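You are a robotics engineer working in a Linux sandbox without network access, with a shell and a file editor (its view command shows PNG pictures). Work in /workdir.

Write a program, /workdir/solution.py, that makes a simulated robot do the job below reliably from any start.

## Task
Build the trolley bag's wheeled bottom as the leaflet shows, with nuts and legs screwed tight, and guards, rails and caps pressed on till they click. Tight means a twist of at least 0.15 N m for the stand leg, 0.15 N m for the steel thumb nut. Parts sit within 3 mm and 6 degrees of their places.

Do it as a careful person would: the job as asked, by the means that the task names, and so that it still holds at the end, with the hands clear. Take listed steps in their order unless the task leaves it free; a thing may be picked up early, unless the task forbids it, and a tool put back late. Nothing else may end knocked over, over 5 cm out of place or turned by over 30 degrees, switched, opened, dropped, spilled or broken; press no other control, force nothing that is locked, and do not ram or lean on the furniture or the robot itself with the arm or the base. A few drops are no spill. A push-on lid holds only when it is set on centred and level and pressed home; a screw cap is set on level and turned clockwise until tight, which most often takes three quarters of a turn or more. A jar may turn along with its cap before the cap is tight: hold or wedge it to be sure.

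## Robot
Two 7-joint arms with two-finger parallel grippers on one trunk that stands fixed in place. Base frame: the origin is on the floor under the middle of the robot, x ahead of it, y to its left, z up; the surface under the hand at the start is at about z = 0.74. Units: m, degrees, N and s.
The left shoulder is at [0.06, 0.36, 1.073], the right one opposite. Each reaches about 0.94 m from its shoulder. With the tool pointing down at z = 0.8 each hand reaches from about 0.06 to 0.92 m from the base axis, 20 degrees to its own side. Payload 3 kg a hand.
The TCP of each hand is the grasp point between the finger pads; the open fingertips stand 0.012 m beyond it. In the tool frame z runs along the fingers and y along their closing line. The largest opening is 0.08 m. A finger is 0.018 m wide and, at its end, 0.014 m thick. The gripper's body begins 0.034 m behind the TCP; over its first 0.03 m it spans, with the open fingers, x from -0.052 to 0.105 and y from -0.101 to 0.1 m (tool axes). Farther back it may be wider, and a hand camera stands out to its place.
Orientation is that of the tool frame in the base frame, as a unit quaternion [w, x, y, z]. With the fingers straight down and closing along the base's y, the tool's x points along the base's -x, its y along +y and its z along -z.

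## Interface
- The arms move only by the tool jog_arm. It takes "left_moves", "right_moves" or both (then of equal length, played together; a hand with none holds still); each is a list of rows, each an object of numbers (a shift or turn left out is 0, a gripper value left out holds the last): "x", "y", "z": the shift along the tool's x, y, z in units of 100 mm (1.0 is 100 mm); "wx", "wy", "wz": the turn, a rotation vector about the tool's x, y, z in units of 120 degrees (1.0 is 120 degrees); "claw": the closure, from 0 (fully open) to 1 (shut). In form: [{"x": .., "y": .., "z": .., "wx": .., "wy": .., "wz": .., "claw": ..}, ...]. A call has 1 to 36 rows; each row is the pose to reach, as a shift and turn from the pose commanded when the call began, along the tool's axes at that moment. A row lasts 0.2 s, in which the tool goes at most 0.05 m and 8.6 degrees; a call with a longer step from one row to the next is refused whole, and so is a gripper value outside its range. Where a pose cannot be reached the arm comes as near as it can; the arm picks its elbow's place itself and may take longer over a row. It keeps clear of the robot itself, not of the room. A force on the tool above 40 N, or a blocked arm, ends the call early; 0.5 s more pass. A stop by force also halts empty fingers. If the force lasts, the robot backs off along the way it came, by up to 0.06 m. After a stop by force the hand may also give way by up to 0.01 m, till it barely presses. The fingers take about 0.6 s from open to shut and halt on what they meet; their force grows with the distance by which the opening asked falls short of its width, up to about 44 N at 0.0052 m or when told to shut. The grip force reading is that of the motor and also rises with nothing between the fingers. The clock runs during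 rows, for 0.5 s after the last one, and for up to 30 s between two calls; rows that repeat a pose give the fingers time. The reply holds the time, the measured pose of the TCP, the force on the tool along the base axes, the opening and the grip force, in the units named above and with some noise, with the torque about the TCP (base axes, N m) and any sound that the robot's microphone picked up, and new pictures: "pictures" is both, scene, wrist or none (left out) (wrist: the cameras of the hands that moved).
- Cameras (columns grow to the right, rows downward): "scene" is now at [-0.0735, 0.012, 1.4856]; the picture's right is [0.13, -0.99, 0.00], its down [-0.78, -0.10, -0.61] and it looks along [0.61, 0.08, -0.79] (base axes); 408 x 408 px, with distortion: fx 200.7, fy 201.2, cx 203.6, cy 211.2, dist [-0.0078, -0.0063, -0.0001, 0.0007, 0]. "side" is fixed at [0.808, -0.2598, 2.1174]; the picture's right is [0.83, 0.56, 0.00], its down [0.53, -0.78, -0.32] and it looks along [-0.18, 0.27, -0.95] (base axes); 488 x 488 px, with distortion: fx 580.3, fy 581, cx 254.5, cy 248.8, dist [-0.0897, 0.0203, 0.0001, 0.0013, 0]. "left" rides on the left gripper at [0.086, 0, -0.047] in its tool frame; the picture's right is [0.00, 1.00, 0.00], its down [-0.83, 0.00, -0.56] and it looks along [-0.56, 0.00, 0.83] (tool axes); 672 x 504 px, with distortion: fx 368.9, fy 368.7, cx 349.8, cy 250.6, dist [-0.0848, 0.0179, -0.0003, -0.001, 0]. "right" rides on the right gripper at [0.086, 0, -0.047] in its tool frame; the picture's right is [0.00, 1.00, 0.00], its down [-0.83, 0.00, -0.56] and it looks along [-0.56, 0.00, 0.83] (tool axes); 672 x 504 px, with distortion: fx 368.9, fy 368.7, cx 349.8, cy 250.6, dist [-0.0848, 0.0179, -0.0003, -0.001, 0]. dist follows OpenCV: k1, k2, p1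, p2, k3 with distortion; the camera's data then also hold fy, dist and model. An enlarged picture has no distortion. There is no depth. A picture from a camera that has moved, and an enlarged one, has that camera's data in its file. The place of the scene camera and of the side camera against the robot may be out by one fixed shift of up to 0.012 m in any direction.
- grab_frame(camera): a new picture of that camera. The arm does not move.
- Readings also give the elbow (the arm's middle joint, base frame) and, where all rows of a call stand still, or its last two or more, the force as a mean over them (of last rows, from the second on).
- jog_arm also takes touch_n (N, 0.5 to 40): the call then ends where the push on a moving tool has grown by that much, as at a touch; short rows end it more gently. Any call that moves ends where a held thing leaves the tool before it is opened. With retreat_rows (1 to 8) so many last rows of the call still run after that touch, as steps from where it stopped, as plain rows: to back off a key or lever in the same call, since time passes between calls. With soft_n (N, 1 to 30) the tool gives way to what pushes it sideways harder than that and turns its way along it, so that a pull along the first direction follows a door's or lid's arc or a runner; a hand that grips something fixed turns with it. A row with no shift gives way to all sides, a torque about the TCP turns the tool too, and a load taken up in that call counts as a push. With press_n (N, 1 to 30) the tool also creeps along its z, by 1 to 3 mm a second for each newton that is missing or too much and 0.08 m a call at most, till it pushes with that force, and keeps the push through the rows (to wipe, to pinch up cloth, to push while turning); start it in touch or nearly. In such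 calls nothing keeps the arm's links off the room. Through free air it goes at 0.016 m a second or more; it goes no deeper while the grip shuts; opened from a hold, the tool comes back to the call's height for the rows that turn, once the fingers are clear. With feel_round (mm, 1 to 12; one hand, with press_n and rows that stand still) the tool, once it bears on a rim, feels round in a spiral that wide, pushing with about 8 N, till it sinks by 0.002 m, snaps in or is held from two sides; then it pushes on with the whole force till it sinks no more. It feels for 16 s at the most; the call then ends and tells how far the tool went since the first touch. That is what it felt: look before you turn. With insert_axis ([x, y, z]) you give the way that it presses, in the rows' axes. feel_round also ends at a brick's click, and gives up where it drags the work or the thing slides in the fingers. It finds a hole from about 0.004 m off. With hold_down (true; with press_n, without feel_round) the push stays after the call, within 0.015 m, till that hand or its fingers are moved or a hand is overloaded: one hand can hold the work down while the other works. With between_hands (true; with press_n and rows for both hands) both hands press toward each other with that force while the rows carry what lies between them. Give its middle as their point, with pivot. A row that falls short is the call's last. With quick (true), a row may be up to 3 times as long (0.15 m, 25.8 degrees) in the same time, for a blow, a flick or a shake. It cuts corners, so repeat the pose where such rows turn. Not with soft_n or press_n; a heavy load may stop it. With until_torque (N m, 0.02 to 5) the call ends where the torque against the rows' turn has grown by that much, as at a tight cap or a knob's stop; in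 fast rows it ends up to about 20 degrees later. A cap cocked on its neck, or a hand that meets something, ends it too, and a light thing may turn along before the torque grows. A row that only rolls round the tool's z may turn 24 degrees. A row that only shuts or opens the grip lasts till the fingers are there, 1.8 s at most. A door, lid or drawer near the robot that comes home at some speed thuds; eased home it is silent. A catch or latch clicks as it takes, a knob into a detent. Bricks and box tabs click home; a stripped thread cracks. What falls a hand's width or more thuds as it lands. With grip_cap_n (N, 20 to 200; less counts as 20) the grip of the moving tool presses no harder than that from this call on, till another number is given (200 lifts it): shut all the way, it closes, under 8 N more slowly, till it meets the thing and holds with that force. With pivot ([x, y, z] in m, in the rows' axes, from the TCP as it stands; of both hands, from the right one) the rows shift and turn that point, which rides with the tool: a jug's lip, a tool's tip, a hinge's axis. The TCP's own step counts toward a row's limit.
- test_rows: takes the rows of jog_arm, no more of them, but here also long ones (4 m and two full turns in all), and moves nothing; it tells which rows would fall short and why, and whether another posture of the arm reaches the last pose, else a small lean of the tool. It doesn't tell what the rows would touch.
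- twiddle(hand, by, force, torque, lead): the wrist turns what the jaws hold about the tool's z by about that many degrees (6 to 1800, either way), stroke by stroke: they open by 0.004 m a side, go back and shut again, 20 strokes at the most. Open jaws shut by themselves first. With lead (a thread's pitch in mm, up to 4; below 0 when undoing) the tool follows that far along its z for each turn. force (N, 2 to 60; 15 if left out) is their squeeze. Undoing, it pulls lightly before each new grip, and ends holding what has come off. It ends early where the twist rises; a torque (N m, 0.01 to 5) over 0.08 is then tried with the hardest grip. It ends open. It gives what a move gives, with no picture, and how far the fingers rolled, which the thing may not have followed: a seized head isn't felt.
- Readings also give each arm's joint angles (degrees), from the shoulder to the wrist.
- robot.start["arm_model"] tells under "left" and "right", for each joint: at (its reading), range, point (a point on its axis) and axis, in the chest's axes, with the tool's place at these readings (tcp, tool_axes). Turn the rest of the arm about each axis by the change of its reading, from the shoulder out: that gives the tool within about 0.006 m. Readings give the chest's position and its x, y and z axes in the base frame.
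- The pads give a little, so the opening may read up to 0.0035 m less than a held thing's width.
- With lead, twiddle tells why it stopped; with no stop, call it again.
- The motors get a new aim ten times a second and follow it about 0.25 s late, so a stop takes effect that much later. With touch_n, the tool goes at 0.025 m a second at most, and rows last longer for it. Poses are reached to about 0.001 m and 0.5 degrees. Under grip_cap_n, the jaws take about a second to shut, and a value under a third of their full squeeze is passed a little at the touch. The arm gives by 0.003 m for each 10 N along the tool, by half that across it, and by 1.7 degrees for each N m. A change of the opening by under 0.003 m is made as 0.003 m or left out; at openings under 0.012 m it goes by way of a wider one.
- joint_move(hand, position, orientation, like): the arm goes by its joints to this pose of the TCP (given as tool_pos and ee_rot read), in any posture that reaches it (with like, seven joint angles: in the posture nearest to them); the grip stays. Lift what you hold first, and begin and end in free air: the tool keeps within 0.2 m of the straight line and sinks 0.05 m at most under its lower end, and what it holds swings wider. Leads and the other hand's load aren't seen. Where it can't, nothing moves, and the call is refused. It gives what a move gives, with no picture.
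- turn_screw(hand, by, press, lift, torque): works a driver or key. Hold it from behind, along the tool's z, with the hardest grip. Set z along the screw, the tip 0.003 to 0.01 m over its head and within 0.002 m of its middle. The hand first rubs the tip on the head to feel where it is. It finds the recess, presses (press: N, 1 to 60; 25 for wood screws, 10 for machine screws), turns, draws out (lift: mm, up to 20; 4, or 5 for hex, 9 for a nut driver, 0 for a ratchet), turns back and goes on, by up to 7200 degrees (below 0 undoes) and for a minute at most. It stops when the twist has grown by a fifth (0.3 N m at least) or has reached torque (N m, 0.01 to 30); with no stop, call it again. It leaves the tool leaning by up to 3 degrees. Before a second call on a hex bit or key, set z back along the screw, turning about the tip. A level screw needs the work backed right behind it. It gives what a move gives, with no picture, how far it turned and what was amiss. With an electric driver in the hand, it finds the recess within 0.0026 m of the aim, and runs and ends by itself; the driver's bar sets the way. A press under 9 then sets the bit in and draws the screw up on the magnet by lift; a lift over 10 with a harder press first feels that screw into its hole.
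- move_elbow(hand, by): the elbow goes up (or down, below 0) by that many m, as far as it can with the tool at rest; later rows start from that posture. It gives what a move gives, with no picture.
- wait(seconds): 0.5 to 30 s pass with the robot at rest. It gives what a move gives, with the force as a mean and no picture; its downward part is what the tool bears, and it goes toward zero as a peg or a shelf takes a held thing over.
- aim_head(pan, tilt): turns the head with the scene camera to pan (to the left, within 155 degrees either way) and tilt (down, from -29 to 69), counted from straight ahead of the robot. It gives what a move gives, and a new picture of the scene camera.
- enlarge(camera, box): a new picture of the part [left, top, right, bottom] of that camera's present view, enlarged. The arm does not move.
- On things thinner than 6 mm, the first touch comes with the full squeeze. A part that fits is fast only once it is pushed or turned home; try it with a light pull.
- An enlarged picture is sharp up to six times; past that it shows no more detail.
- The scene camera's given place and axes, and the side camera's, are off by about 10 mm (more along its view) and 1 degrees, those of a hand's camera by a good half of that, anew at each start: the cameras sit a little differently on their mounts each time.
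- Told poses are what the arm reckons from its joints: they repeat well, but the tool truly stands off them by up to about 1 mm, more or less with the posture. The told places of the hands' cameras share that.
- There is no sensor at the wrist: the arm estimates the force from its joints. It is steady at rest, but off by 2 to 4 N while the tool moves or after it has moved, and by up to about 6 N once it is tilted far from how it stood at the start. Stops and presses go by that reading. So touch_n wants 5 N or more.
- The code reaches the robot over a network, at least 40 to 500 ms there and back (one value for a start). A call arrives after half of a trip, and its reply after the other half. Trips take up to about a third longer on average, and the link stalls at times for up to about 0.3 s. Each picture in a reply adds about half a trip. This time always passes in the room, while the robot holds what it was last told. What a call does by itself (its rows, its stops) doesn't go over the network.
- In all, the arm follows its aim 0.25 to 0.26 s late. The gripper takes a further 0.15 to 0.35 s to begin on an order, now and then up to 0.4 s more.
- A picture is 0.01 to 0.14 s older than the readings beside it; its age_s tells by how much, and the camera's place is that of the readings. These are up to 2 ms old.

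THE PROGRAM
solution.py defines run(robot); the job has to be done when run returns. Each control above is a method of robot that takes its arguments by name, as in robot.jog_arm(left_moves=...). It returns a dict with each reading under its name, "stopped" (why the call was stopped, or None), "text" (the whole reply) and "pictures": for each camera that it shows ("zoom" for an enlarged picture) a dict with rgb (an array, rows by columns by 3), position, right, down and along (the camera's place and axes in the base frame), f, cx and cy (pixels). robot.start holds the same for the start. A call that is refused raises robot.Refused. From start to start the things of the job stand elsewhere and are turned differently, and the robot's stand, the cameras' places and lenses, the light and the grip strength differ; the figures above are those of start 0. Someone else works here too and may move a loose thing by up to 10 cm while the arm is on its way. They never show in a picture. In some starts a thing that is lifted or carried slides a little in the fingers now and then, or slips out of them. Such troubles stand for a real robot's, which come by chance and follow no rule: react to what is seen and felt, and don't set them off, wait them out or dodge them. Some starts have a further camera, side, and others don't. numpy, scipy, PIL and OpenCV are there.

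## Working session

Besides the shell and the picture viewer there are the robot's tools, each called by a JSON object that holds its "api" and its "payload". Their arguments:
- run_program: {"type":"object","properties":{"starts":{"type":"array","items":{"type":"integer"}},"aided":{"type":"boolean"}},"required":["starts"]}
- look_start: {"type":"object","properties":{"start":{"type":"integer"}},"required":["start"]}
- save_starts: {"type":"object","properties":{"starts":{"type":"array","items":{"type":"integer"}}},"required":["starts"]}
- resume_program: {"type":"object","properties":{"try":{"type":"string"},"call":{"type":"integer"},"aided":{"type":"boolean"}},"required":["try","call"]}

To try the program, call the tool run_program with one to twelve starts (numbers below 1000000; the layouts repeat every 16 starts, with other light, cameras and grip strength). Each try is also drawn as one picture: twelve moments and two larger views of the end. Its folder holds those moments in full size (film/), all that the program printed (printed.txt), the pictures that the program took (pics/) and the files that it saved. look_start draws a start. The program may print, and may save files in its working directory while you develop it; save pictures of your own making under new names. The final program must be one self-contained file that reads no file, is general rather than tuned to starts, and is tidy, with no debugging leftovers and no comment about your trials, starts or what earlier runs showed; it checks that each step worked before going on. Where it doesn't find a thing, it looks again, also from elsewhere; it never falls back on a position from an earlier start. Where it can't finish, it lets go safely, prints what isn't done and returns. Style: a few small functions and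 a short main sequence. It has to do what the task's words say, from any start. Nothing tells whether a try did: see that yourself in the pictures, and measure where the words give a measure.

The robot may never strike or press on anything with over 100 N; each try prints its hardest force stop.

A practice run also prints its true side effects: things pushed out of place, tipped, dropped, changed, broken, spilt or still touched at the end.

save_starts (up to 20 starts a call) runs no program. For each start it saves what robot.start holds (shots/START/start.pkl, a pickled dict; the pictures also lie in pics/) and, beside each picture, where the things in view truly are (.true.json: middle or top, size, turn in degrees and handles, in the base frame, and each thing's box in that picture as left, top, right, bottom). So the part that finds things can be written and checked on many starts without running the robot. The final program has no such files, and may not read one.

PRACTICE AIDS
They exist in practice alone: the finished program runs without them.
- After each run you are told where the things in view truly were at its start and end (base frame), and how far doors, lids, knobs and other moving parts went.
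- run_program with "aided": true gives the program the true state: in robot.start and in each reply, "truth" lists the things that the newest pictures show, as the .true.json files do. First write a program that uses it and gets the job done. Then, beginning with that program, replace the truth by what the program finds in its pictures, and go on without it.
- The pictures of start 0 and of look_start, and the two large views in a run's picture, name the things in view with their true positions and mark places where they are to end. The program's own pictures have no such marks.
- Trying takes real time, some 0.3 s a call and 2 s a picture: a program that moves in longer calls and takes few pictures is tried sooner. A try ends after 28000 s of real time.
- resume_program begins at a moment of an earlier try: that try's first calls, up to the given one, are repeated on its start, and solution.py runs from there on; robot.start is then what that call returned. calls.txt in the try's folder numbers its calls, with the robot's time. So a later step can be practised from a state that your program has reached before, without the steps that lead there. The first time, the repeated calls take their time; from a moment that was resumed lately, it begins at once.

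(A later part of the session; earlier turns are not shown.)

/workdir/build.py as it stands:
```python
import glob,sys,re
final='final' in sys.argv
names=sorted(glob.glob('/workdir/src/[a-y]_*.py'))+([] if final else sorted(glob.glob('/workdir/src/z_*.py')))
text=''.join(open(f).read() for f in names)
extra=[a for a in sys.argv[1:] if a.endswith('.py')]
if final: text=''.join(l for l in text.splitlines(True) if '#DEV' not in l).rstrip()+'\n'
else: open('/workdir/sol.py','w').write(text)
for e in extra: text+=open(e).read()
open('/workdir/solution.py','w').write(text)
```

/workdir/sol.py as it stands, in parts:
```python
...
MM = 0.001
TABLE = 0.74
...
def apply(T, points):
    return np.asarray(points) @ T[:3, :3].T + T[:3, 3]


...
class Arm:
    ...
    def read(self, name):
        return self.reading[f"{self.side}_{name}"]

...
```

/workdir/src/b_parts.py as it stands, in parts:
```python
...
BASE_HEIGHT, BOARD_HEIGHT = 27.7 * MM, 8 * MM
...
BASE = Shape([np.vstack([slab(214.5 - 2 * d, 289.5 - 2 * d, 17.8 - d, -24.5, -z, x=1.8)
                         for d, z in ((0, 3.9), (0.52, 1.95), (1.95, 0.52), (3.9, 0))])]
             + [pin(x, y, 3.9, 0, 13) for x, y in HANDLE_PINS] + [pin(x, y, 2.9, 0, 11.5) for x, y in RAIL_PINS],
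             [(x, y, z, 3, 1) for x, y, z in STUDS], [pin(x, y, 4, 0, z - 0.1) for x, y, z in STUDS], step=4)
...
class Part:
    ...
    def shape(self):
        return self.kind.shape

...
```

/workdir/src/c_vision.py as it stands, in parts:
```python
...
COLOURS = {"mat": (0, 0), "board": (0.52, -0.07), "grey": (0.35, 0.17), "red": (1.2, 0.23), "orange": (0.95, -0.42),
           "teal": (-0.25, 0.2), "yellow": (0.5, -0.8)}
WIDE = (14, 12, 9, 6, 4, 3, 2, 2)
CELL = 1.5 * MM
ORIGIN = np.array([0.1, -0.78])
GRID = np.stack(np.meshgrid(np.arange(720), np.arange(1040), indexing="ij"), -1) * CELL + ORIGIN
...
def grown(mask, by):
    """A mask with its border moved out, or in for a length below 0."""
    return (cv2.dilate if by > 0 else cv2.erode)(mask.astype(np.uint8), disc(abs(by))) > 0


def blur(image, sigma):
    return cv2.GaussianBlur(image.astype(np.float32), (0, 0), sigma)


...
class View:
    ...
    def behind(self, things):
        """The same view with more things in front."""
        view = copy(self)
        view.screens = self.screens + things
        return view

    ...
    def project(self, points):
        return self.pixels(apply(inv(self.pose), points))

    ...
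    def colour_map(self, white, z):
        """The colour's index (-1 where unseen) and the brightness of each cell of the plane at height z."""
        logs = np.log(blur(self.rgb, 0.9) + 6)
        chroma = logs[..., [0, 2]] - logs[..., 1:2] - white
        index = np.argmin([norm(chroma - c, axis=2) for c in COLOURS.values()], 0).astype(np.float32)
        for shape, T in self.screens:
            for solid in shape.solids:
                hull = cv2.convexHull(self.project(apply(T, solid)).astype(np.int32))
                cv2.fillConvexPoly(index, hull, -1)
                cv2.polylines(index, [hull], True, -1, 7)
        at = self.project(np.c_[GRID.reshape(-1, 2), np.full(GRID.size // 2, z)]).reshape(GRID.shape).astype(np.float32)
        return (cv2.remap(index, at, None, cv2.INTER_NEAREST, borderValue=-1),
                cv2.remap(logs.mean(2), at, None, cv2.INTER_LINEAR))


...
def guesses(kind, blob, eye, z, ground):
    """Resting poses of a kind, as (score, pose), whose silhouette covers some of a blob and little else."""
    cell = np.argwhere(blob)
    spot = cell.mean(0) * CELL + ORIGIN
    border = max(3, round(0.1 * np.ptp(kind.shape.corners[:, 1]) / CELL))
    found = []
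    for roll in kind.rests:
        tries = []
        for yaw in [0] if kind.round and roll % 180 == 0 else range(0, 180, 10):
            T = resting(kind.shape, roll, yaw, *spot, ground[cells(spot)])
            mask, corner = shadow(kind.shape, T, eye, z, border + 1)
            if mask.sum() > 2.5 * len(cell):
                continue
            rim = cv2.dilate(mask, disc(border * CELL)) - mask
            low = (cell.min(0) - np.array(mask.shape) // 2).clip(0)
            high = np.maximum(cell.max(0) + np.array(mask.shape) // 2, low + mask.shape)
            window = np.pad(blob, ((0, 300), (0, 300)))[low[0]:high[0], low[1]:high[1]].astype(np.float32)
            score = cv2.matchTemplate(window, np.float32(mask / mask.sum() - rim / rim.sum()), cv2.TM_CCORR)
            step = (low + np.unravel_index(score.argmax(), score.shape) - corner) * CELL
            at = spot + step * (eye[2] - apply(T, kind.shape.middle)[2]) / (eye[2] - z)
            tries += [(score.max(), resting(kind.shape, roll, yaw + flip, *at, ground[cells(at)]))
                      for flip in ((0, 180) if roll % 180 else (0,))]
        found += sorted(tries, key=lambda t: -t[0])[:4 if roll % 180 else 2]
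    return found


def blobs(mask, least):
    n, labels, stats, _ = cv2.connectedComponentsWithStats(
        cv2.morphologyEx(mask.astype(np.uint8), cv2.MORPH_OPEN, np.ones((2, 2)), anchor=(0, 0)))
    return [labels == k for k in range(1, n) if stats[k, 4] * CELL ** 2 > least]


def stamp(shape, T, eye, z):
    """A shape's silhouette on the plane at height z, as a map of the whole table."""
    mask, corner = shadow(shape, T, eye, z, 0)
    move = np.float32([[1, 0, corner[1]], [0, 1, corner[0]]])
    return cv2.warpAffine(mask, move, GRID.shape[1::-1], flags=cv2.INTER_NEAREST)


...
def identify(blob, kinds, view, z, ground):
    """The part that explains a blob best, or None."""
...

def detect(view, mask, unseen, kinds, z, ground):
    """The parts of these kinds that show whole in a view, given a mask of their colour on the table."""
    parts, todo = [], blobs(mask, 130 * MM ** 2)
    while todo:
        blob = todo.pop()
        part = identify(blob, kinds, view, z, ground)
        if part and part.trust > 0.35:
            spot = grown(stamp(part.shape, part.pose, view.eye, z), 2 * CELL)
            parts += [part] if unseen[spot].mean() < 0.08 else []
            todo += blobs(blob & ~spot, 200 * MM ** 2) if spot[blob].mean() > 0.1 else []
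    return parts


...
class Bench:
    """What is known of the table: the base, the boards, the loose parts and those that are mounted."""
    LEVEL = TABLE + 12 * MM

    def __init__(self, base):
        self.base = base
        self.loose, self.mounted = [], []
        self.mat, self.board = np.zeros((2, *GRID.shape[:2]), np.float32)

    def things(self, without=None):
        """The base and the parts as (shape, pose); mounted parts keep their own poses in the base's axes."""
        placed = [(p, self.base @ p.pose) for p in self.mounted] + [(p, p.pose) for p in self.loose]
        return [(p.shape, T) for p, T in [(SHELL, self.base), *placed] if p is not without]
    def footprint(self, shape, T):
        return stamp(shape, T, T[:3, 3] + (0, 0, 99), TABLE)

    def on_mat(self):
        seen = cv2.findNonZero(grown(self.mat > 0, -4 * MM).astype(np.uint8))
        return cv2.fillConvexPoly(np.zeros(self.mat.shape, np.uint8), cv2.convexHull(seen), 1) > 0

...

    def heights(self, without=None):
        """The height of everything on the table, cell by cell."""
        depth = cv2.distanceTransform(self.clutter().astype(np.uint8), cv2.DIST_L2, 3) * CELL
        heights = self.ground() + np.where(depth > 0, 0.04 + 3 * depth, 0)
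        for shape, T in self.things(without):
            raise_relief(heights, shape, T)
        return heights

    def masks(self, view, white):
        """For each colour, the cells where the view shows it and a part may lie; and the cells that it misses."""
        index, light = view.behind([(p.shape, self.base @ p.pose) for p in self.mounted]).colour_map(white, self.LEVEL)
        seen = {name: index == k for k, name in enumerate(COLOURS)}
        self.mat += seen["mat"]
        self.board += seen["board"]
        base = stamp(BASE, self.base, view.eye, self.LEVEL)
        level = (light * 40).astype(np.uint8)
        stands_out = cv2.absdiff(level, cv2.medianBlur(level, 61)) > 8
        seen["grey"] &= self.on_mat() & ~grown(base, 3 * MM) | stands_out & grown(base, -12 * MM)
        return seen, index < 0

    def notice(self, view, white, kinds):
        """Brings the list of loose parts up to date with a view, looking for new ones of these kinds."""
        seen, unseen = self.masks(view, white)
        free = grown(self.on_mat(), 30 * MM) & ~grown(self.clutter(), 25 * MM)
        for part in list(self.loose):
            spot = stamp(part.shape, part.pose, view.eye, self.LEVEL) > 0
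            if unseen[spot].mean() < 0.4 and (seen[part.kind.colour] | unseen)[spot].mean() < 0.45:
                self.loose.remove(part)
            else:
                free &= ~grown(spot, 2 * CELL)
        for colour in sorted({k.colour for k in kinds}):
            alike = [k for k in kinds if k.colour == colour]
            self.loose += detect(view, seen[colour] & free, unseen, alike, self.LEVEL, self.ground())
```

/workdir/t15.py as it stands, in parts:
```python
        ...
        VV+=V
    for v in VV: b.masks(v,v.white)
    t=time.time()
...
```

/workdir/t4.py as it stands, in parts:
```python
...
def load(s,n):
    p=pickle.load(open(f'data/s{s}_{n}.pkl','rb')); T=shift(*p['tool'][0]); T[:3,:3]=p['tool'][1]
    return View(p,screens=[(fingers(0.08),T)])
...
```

View /workdir/v/a.png

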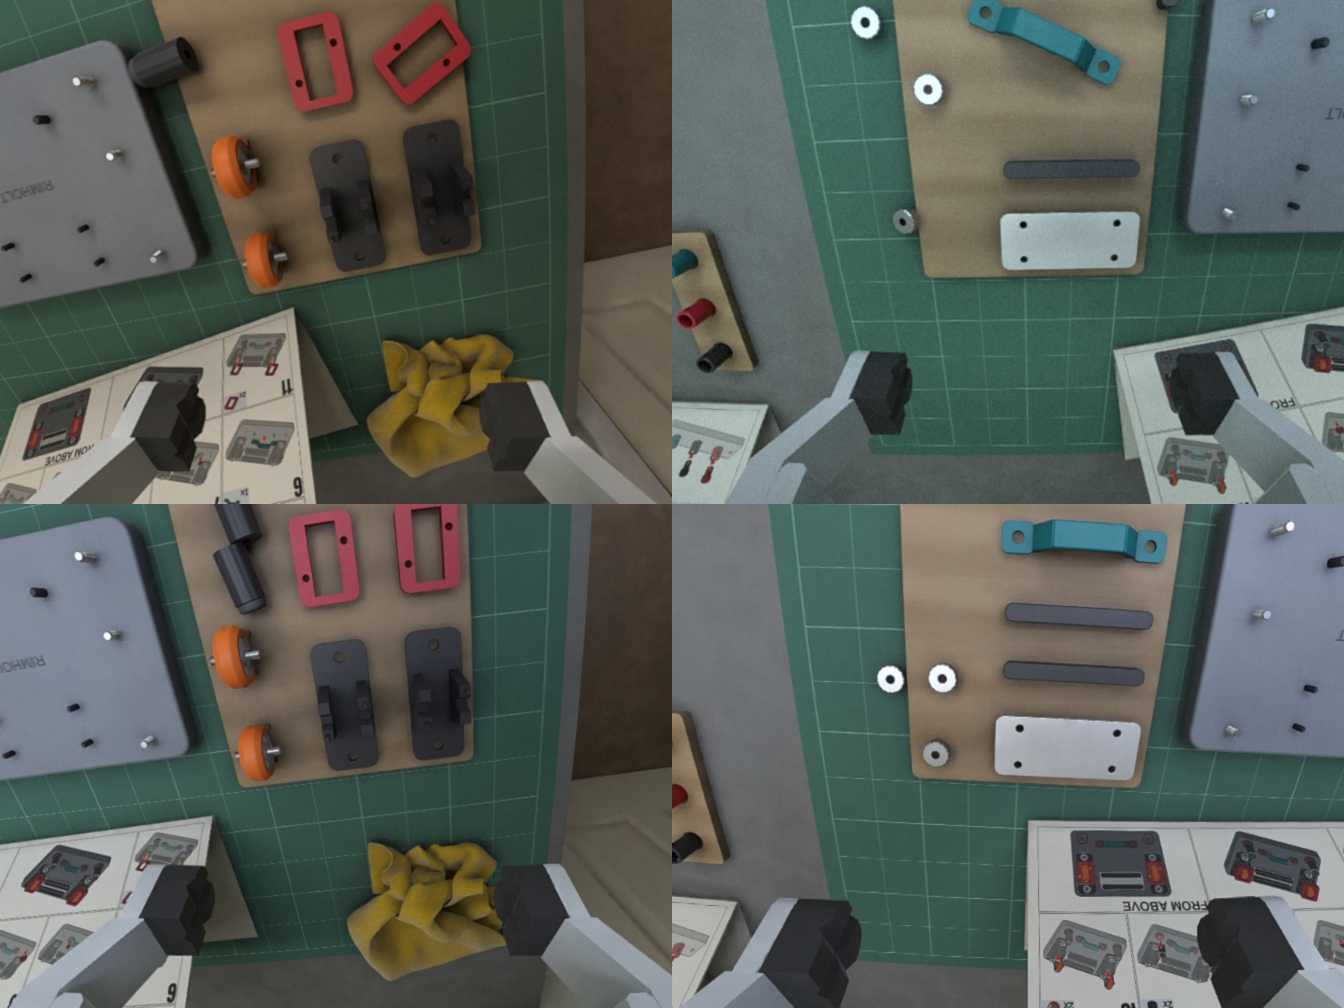

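```bash
cd /workdir && python3 - <<'EOF'
p='src/c_vision.py'; s=open(p).read()
a=s.index('    def on_mat(self)'); b=s.index('    def heights(self')
s=s[:a]+'''    def boards(self):
        return [hull(blob) for blob in blobs(grown(grown(self.board, -3 * MM), 3 * MM), 0.02)]

    def on_mat(self):
        return hull(grown(self.mat, -4 * MM))

    def clutter(self):
        """Where something other than the kit, such as the leaflet, stands on the mat."""
        free = np.any([self.mat, *self.boards(), grown(self.footprint(BASE, self.base), 15 * MM)], 0)
        return grown(grown(~free, -40 * MM), 55 * MM) & ~free & self.on_mat()

    def ground(self):
        """The height of what a loose part would lie on, cell by cell."""
        return np.where(self.footprint(BASE, self.base), self.base[2, 3], TABLE + BOARD_HEIGHT * np.any(self.boards(), 0))

'''+s[b:]
s=s.replace('''def stamp(shape''','''def hull(mask):
    points = cv2.findNonZero(mask.astype(np.uint8))
    return mask if points is None else cv2.fillConvexPoly(mask.astype(np.uint8), cv2.convexHull(points), 1) > 0


def stamp(shape''')
s=s.replace('''                hull = cv2.convexHull(self.project(apply(T, solid)).astype(np.int32))
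                cv2.fillConvexPoly(index, hull, -1)
                cv2.polylines(index, [hull], True, -1, 7)''','''                polygon = cv2.convexHull(self.project(apply(T, solid)).astype(np.int32))
                cv2.fillConvexPoly(index, polygon, -1)
                cv2.polylines(index, [polygon], True, -1, 7)''')
s=s.replace('''np.zeros((2, *GRID.shape[:2]), np.float32)''','''np.zeros((2, *GRID.shape[:2]), bool)''')
s=s.replace('''        self.mat += seen["mat"]
        self.board += seen["board"]
''','''        self.mat |= blur(seen["mat"], 2) > 0.6
        self.board |= blur(seen["board"], 2) > 0.6
''')
s=s.replace("~grown(self.clutter(), 25 * MM)","~grown(self.clutter(), 6 * MM)")
open(p,'w').write(s)
EOF
python3 build.py; python3 t15.py 4 6 8 13 | grep Counter; python3 - <<'EOF'
import json,glob
for s in range(16):
    seen={}
    for f in glob.glob(f'/workdir/shots/{s}/pics/*.true.json'):
        for t in json.load(open(f))['things']:
            if t['name']=='stand leg': seen[tuple(t['centre'])]=t['tilt']
    print(s,seen)
EOF
```

```text
4 7 Counter({'rail': 4, 'nut': 4, 'leg': 3, 'cap': 2, 'cradle': 2, 'wheel': 2, 'guard': 2, 'collar': 2, 'kick plate': 1, 'handle': 1})
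6 5 Counter({'nut': 5, 'leg': 3, 'rail': 2, 'cap': 2, 'cradle': 2, 'wheel': 2, 'guard': 2, 'collar': 2, 'kick plate': 1, 'handle': 1})
8 6 Counter({'nut': 6, 'rail': 3, 'leg': 3, 'cap': 2, 'cradle': 2, 'wheel': 2, 'guard': 2, 'collar': 2, 'kick plate': 1, 'handle': 1})
13 5 Counter({'nut': 4, 'leg': 4, 'rail': 2, 'cap': 2, 'cradle': 2, 'wheel': 2, 'guard': 2, 'collar': 2, 'kick plate': 1, 'handle': 1})
0 {(0.521, 0.306, 0.762): 92, (0.447, 0.332, 0.774): 0}
1 {(0.567, 0.117, 0.762): 92, (0.497, 0.132, 0.774): 0}
2 {(0.489, 0.218, 0.762): 92, (0.377, 0.268, 0.762): 92}
3 {(0.677, 0.302, 0.762): 92, (0.472, 0.289, 0.762): 92}
4 {(0.553, 0.092, 0.761): 99, (0.464, 0.17, 0.761): 92}
5 {(0.609, 0.443, 0.762): 92, (0.43, 0.33, 0.762): 92}
6 {(0.757, 0.427, 0.762): 92, (0.616, 0.342, 0.762): 92}
7 {(0.566, 0.356, 0.762): 92, (0.502, 0.394, 0.762): 92}
8 {(0.553, 0.307, 0.762): 92, (0.485, 0.292, 0.762): 92}
9 {(0.423, 0.296, 0.762): 92, (0.368, 0.276, 0.762): 92}
10 {(0.465, 0.232, 0.774): 0, (0.406, 0.267, 0.761): 92}
11 {(0.515, 0.132, 0.774): 0, (0.451, 0.315, 0.762): 92}
12 {(0.579, 0.25, 0.762): 92, (0.475, 0.27, 0.762): 92}
13 {(0.589, 0.198, 0.762): 92, (0.534, 0.204, 0.762): 92}
14 {(0.381, 0.106, 0.762): 92, (0.372, 0.373, 0.754): 92}
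15 {(0.565, 0.232, 0.774): 0, (0.497, 0.232, 0.774): 0}
```

View /workdir/v/a.png

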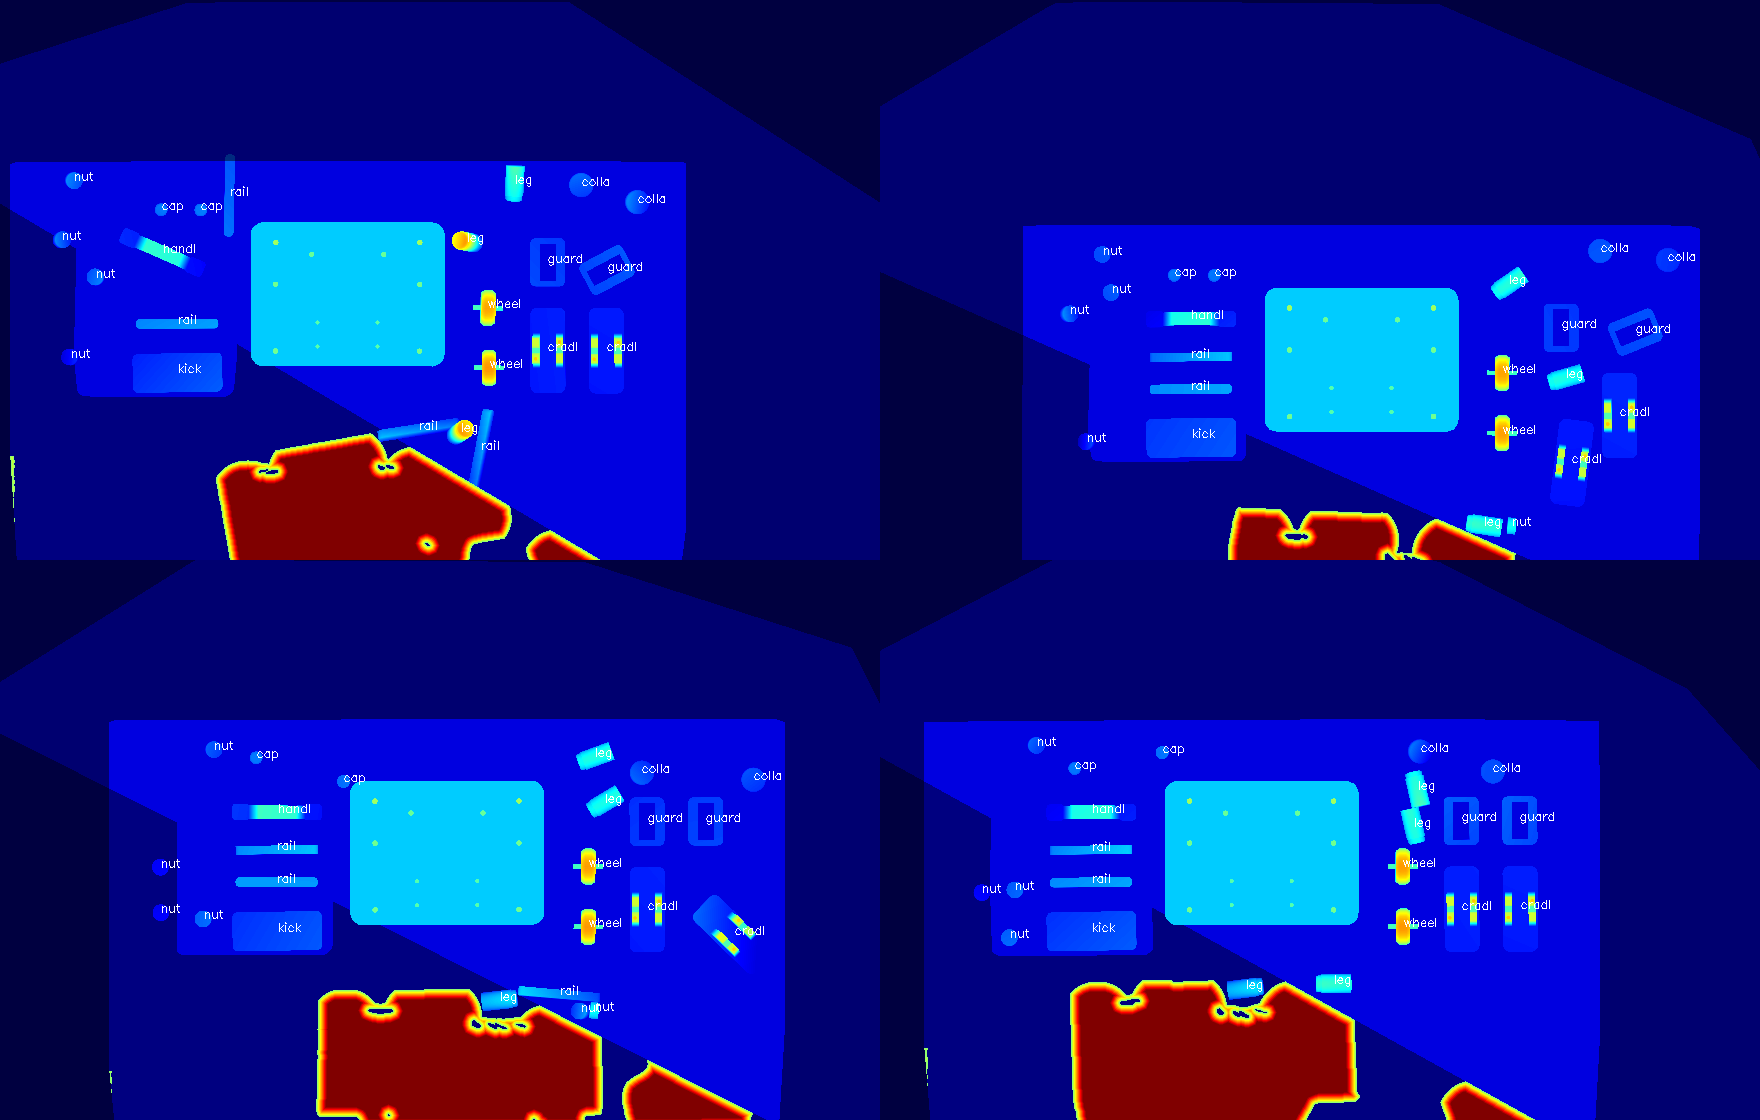

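```bash
cd /workdir && python3 - <<'EOF'
p='src/c_vision.py'; s=open(p).read()
s=s.replace("blobs(grown(grown(self.board, -3 * MM), 3 * MM), 0.02)","blobs(grown(grown(self.board & self.on_mat(), -3 * MM), 3 * MM), 0.02)")
s=s.replace('''        return grown(grown(~free, -40 * MM), 55 * MM) & ~free & self.on_mat()
''','''        other = grown(grown(~free, 6 * MM), -6 * MM)
        return grown(grown(other, -45 * MM), 62 * MM) & grown(grown(other, -10 * MM), 14 * MM) & self.on_mat()
''')
s=s.replace('''    """Resting poses of a kind, as (score, pose), whose silhouette covers some of a blob and little else."""
    cell = np.argwhere(blob)''','''    """Resting poses of a kind, as (score, pose), whose silhouette covers some of a blob and little else.

    The blob is a map with 1 inside, 0 outside and 0.5 where that cannot be told.
    """
    cell = np.argwhere(blob == 1)''')
s=s.replace("part = identify(blob, kinds, view, z, ground)","part = identify(np.where(blob, 1, 0.5 * (unseen | unsure)), kinds, view, z, ground)")
s=s.replace("def detect(view, mask, unseen, kinds, z, ground)","def detect(view, mask, unseen, unsure, kinds, z, ground)")
a=s.index('    def masks(self')
s=s[:a]+'''    def colours(self, view, white):
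        """The view's colour map; the mat and the boards that it shows are remembered."""
        index, light = view.behind([(p.shape, self.base @ p.pose) for p in self.mounted]).colour_map(white, LEVEL)
        seen = {name: index == k for k, name in enumerate(COLOURS)}
        self.mat |= blur(seen["mat"], 2) > 0.6
        self.board |= blur(seen["board"], 2) > 0.6
        return seen, index < 0, light

    def notice(self, view, white, kinds):
        """Brings the list of loose parts up to date with a view, looking for new ones of these kinds."""
        seen, unseen, light = self.colours(view, white)
        base = stamp(BASE, self.base, view.eye, LEVEL)
        rim = grown(base, 3 * MM) & ~grown(base, -12 * MM)
        level = (light * 40).astype(np.uint8)
        stands_out = cv2.absdiff(level, cv2.medianBlur(level, 61)) > 8
        seen["grey"] &= self.on_mat() & ~rim & (stands_out | (base == 0))
        free = grown(self.on_mat(), 30 * MM) & ~self.clutter()
        for part in list(self.loose):
            spot = stamp(part.shape, part.pose, view.eye, LEVEL) > 0
            if (seen[part.kind.colour] | unseen | rim)[spot].mean() < 0.5:
                self.loose.remove(part)
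            else:
                free &= ~grown(spot, 2 * CELL)
        for colour in sorted({k.colour for k in kinds}):
            alike = [k for k in kinds if k.colour == colour]
            self.loose += detect(view, seen[colour] & free, unseen, rim & (colour == "grey"), alike, LEVEL, self.ground())
'''
s=s.replace("    LEVEL = TABLE + 12 * MM\n","").replace("CELL = 1.5 * MM\n","LEVEL = TABLE + 12 * MM\nCELL = 1.5 * MM\n")
open(p,'w').write(s)
EOF
sed -i 's/b.masks(v,v.white)/b.colours(v,v.white)/' t15.py
python3 build.py; python3 t15.py 4 6 8 13 
```

```text
4 7 Counter({'nut': 4, 'rail': 2, 'cap': 2, 'cradle': 2, 'leg': 2, 'wheel': 2, 'guard': 2, 'collar': 2, 'kick plate': 1, 'handle': 1})
[('kick plate', 0.67, 2), ('rail', 0.85, 2), ('nut', 0.76, 10), ('nut', 0.79, 20), ('nut', 0.55, 80), ('rail', 0.81, 3), ('cap', 0.76, 3), ('cap', 0.81, 6), ('handle', 0.78, 2), ('nut', 0.69, 15), ('cradle', 0.64, 1), ('leg', 0.68, 97), ('leg', 0.73, 97), ('wheel', 0.7, 1), ('wheel', 0.62, 4), ('guard', 0.86, 1), ('guard', 0.87, 1), ('collar', 0.76, 15), ('collar', 0.7, 7), ('cradle', 0.64, 0)]
6 6 Counter({'nut': 4, 'rail': 2, 'cap': 2, 'cradle': 2, 'leg': 2, 'wheel': 2, 'guard': 2, 'collar': 2, 'kick plate': 1, 'handle': 1})
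[('kick plate', 0.73, 1), ('rail', 0.89, 1), ('rail', 0.73, 91), ('nut', 0.8, 2), ('nut', 0.82, 3), ('nut', 0.81, 15), ('cap', 0.84, 1), ('cap', 0.87, 4), ('handle', 0.78, 3), ('nut', 0.67, 28), ('cradle', 0.68, 0), ('cradle', 0.67, 0), ('leg', 0.78, 89), ('leg', 0.77, 91), ('wheel', 0.7, 0), ('guard', 0.85, 1), ('guard', 0.84, 1), ('collar', 0.73, 5), ('collar', 0.79, 0), ('wheel', 0.7, 1)]
8 6 Counter({'nut': 4, 'rail': 2, 'cap': 2, 'cradle': 2, 'leg': 2, 'wheel': 2, 'guard': 2, 'collar': 2, 'kick plate': 1, 'handle': 1})
[('kick plate', 0.74, 1), ('nut', 0.74, 4), ('nut', 0.83, 3), ('rail', 0.92, 1), ('nut', 0.81, 2), ('rail', 0.68, 91), ('nut', 0.85, 8), ('cap', 0.86, 177), ('cap', 0.88, 1), ('handle', 0.86, 1), ('cradle', 0.61, 0), ('leg', 0.76, 91), ('leg', 0.73, 92), ('wheel', 0.68, 1), ('wheel', 0.69, 1), ('guard', 0.84, 1), ('guard', 0.82, 1), ('collar', 0.73, 3), ('collar', 0.7, 8), ('cradle', 0.54, 5)]
13 5 Counter({'nut': 4, 'rail': 2, 'cap': 2, 'cradle': 2, 'leg': 2, 'wheel': 2, 'guard': 2, 'collar': 2, 'kick plate': 1, 'handle': 1})
[('nut', 0.72, 3), ('kick plate', 0.68, 2), ('nut', 0.8, 4), ('nut', 0.8, 3), ('rail', 0.91, 2), ('rail', 0.67, 92), ('nut', 0.83, 10), ('cap', 0.89, 3), ('cap', 0.85, 176), ('handle', 0.81, 2), ('cradle', 0.67, 0), ('cradle', 0.68, 0), ('leg', 0.85, 95), ('leg', 0.76, 91), ('wheel', 0.71, 1), ('wheel', 0.66, 4), ('guard', 0.88, 1), ('guard', 0.89, 2), ('collar', 0.83, 1), ('collar', 0.74, 18)]
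```

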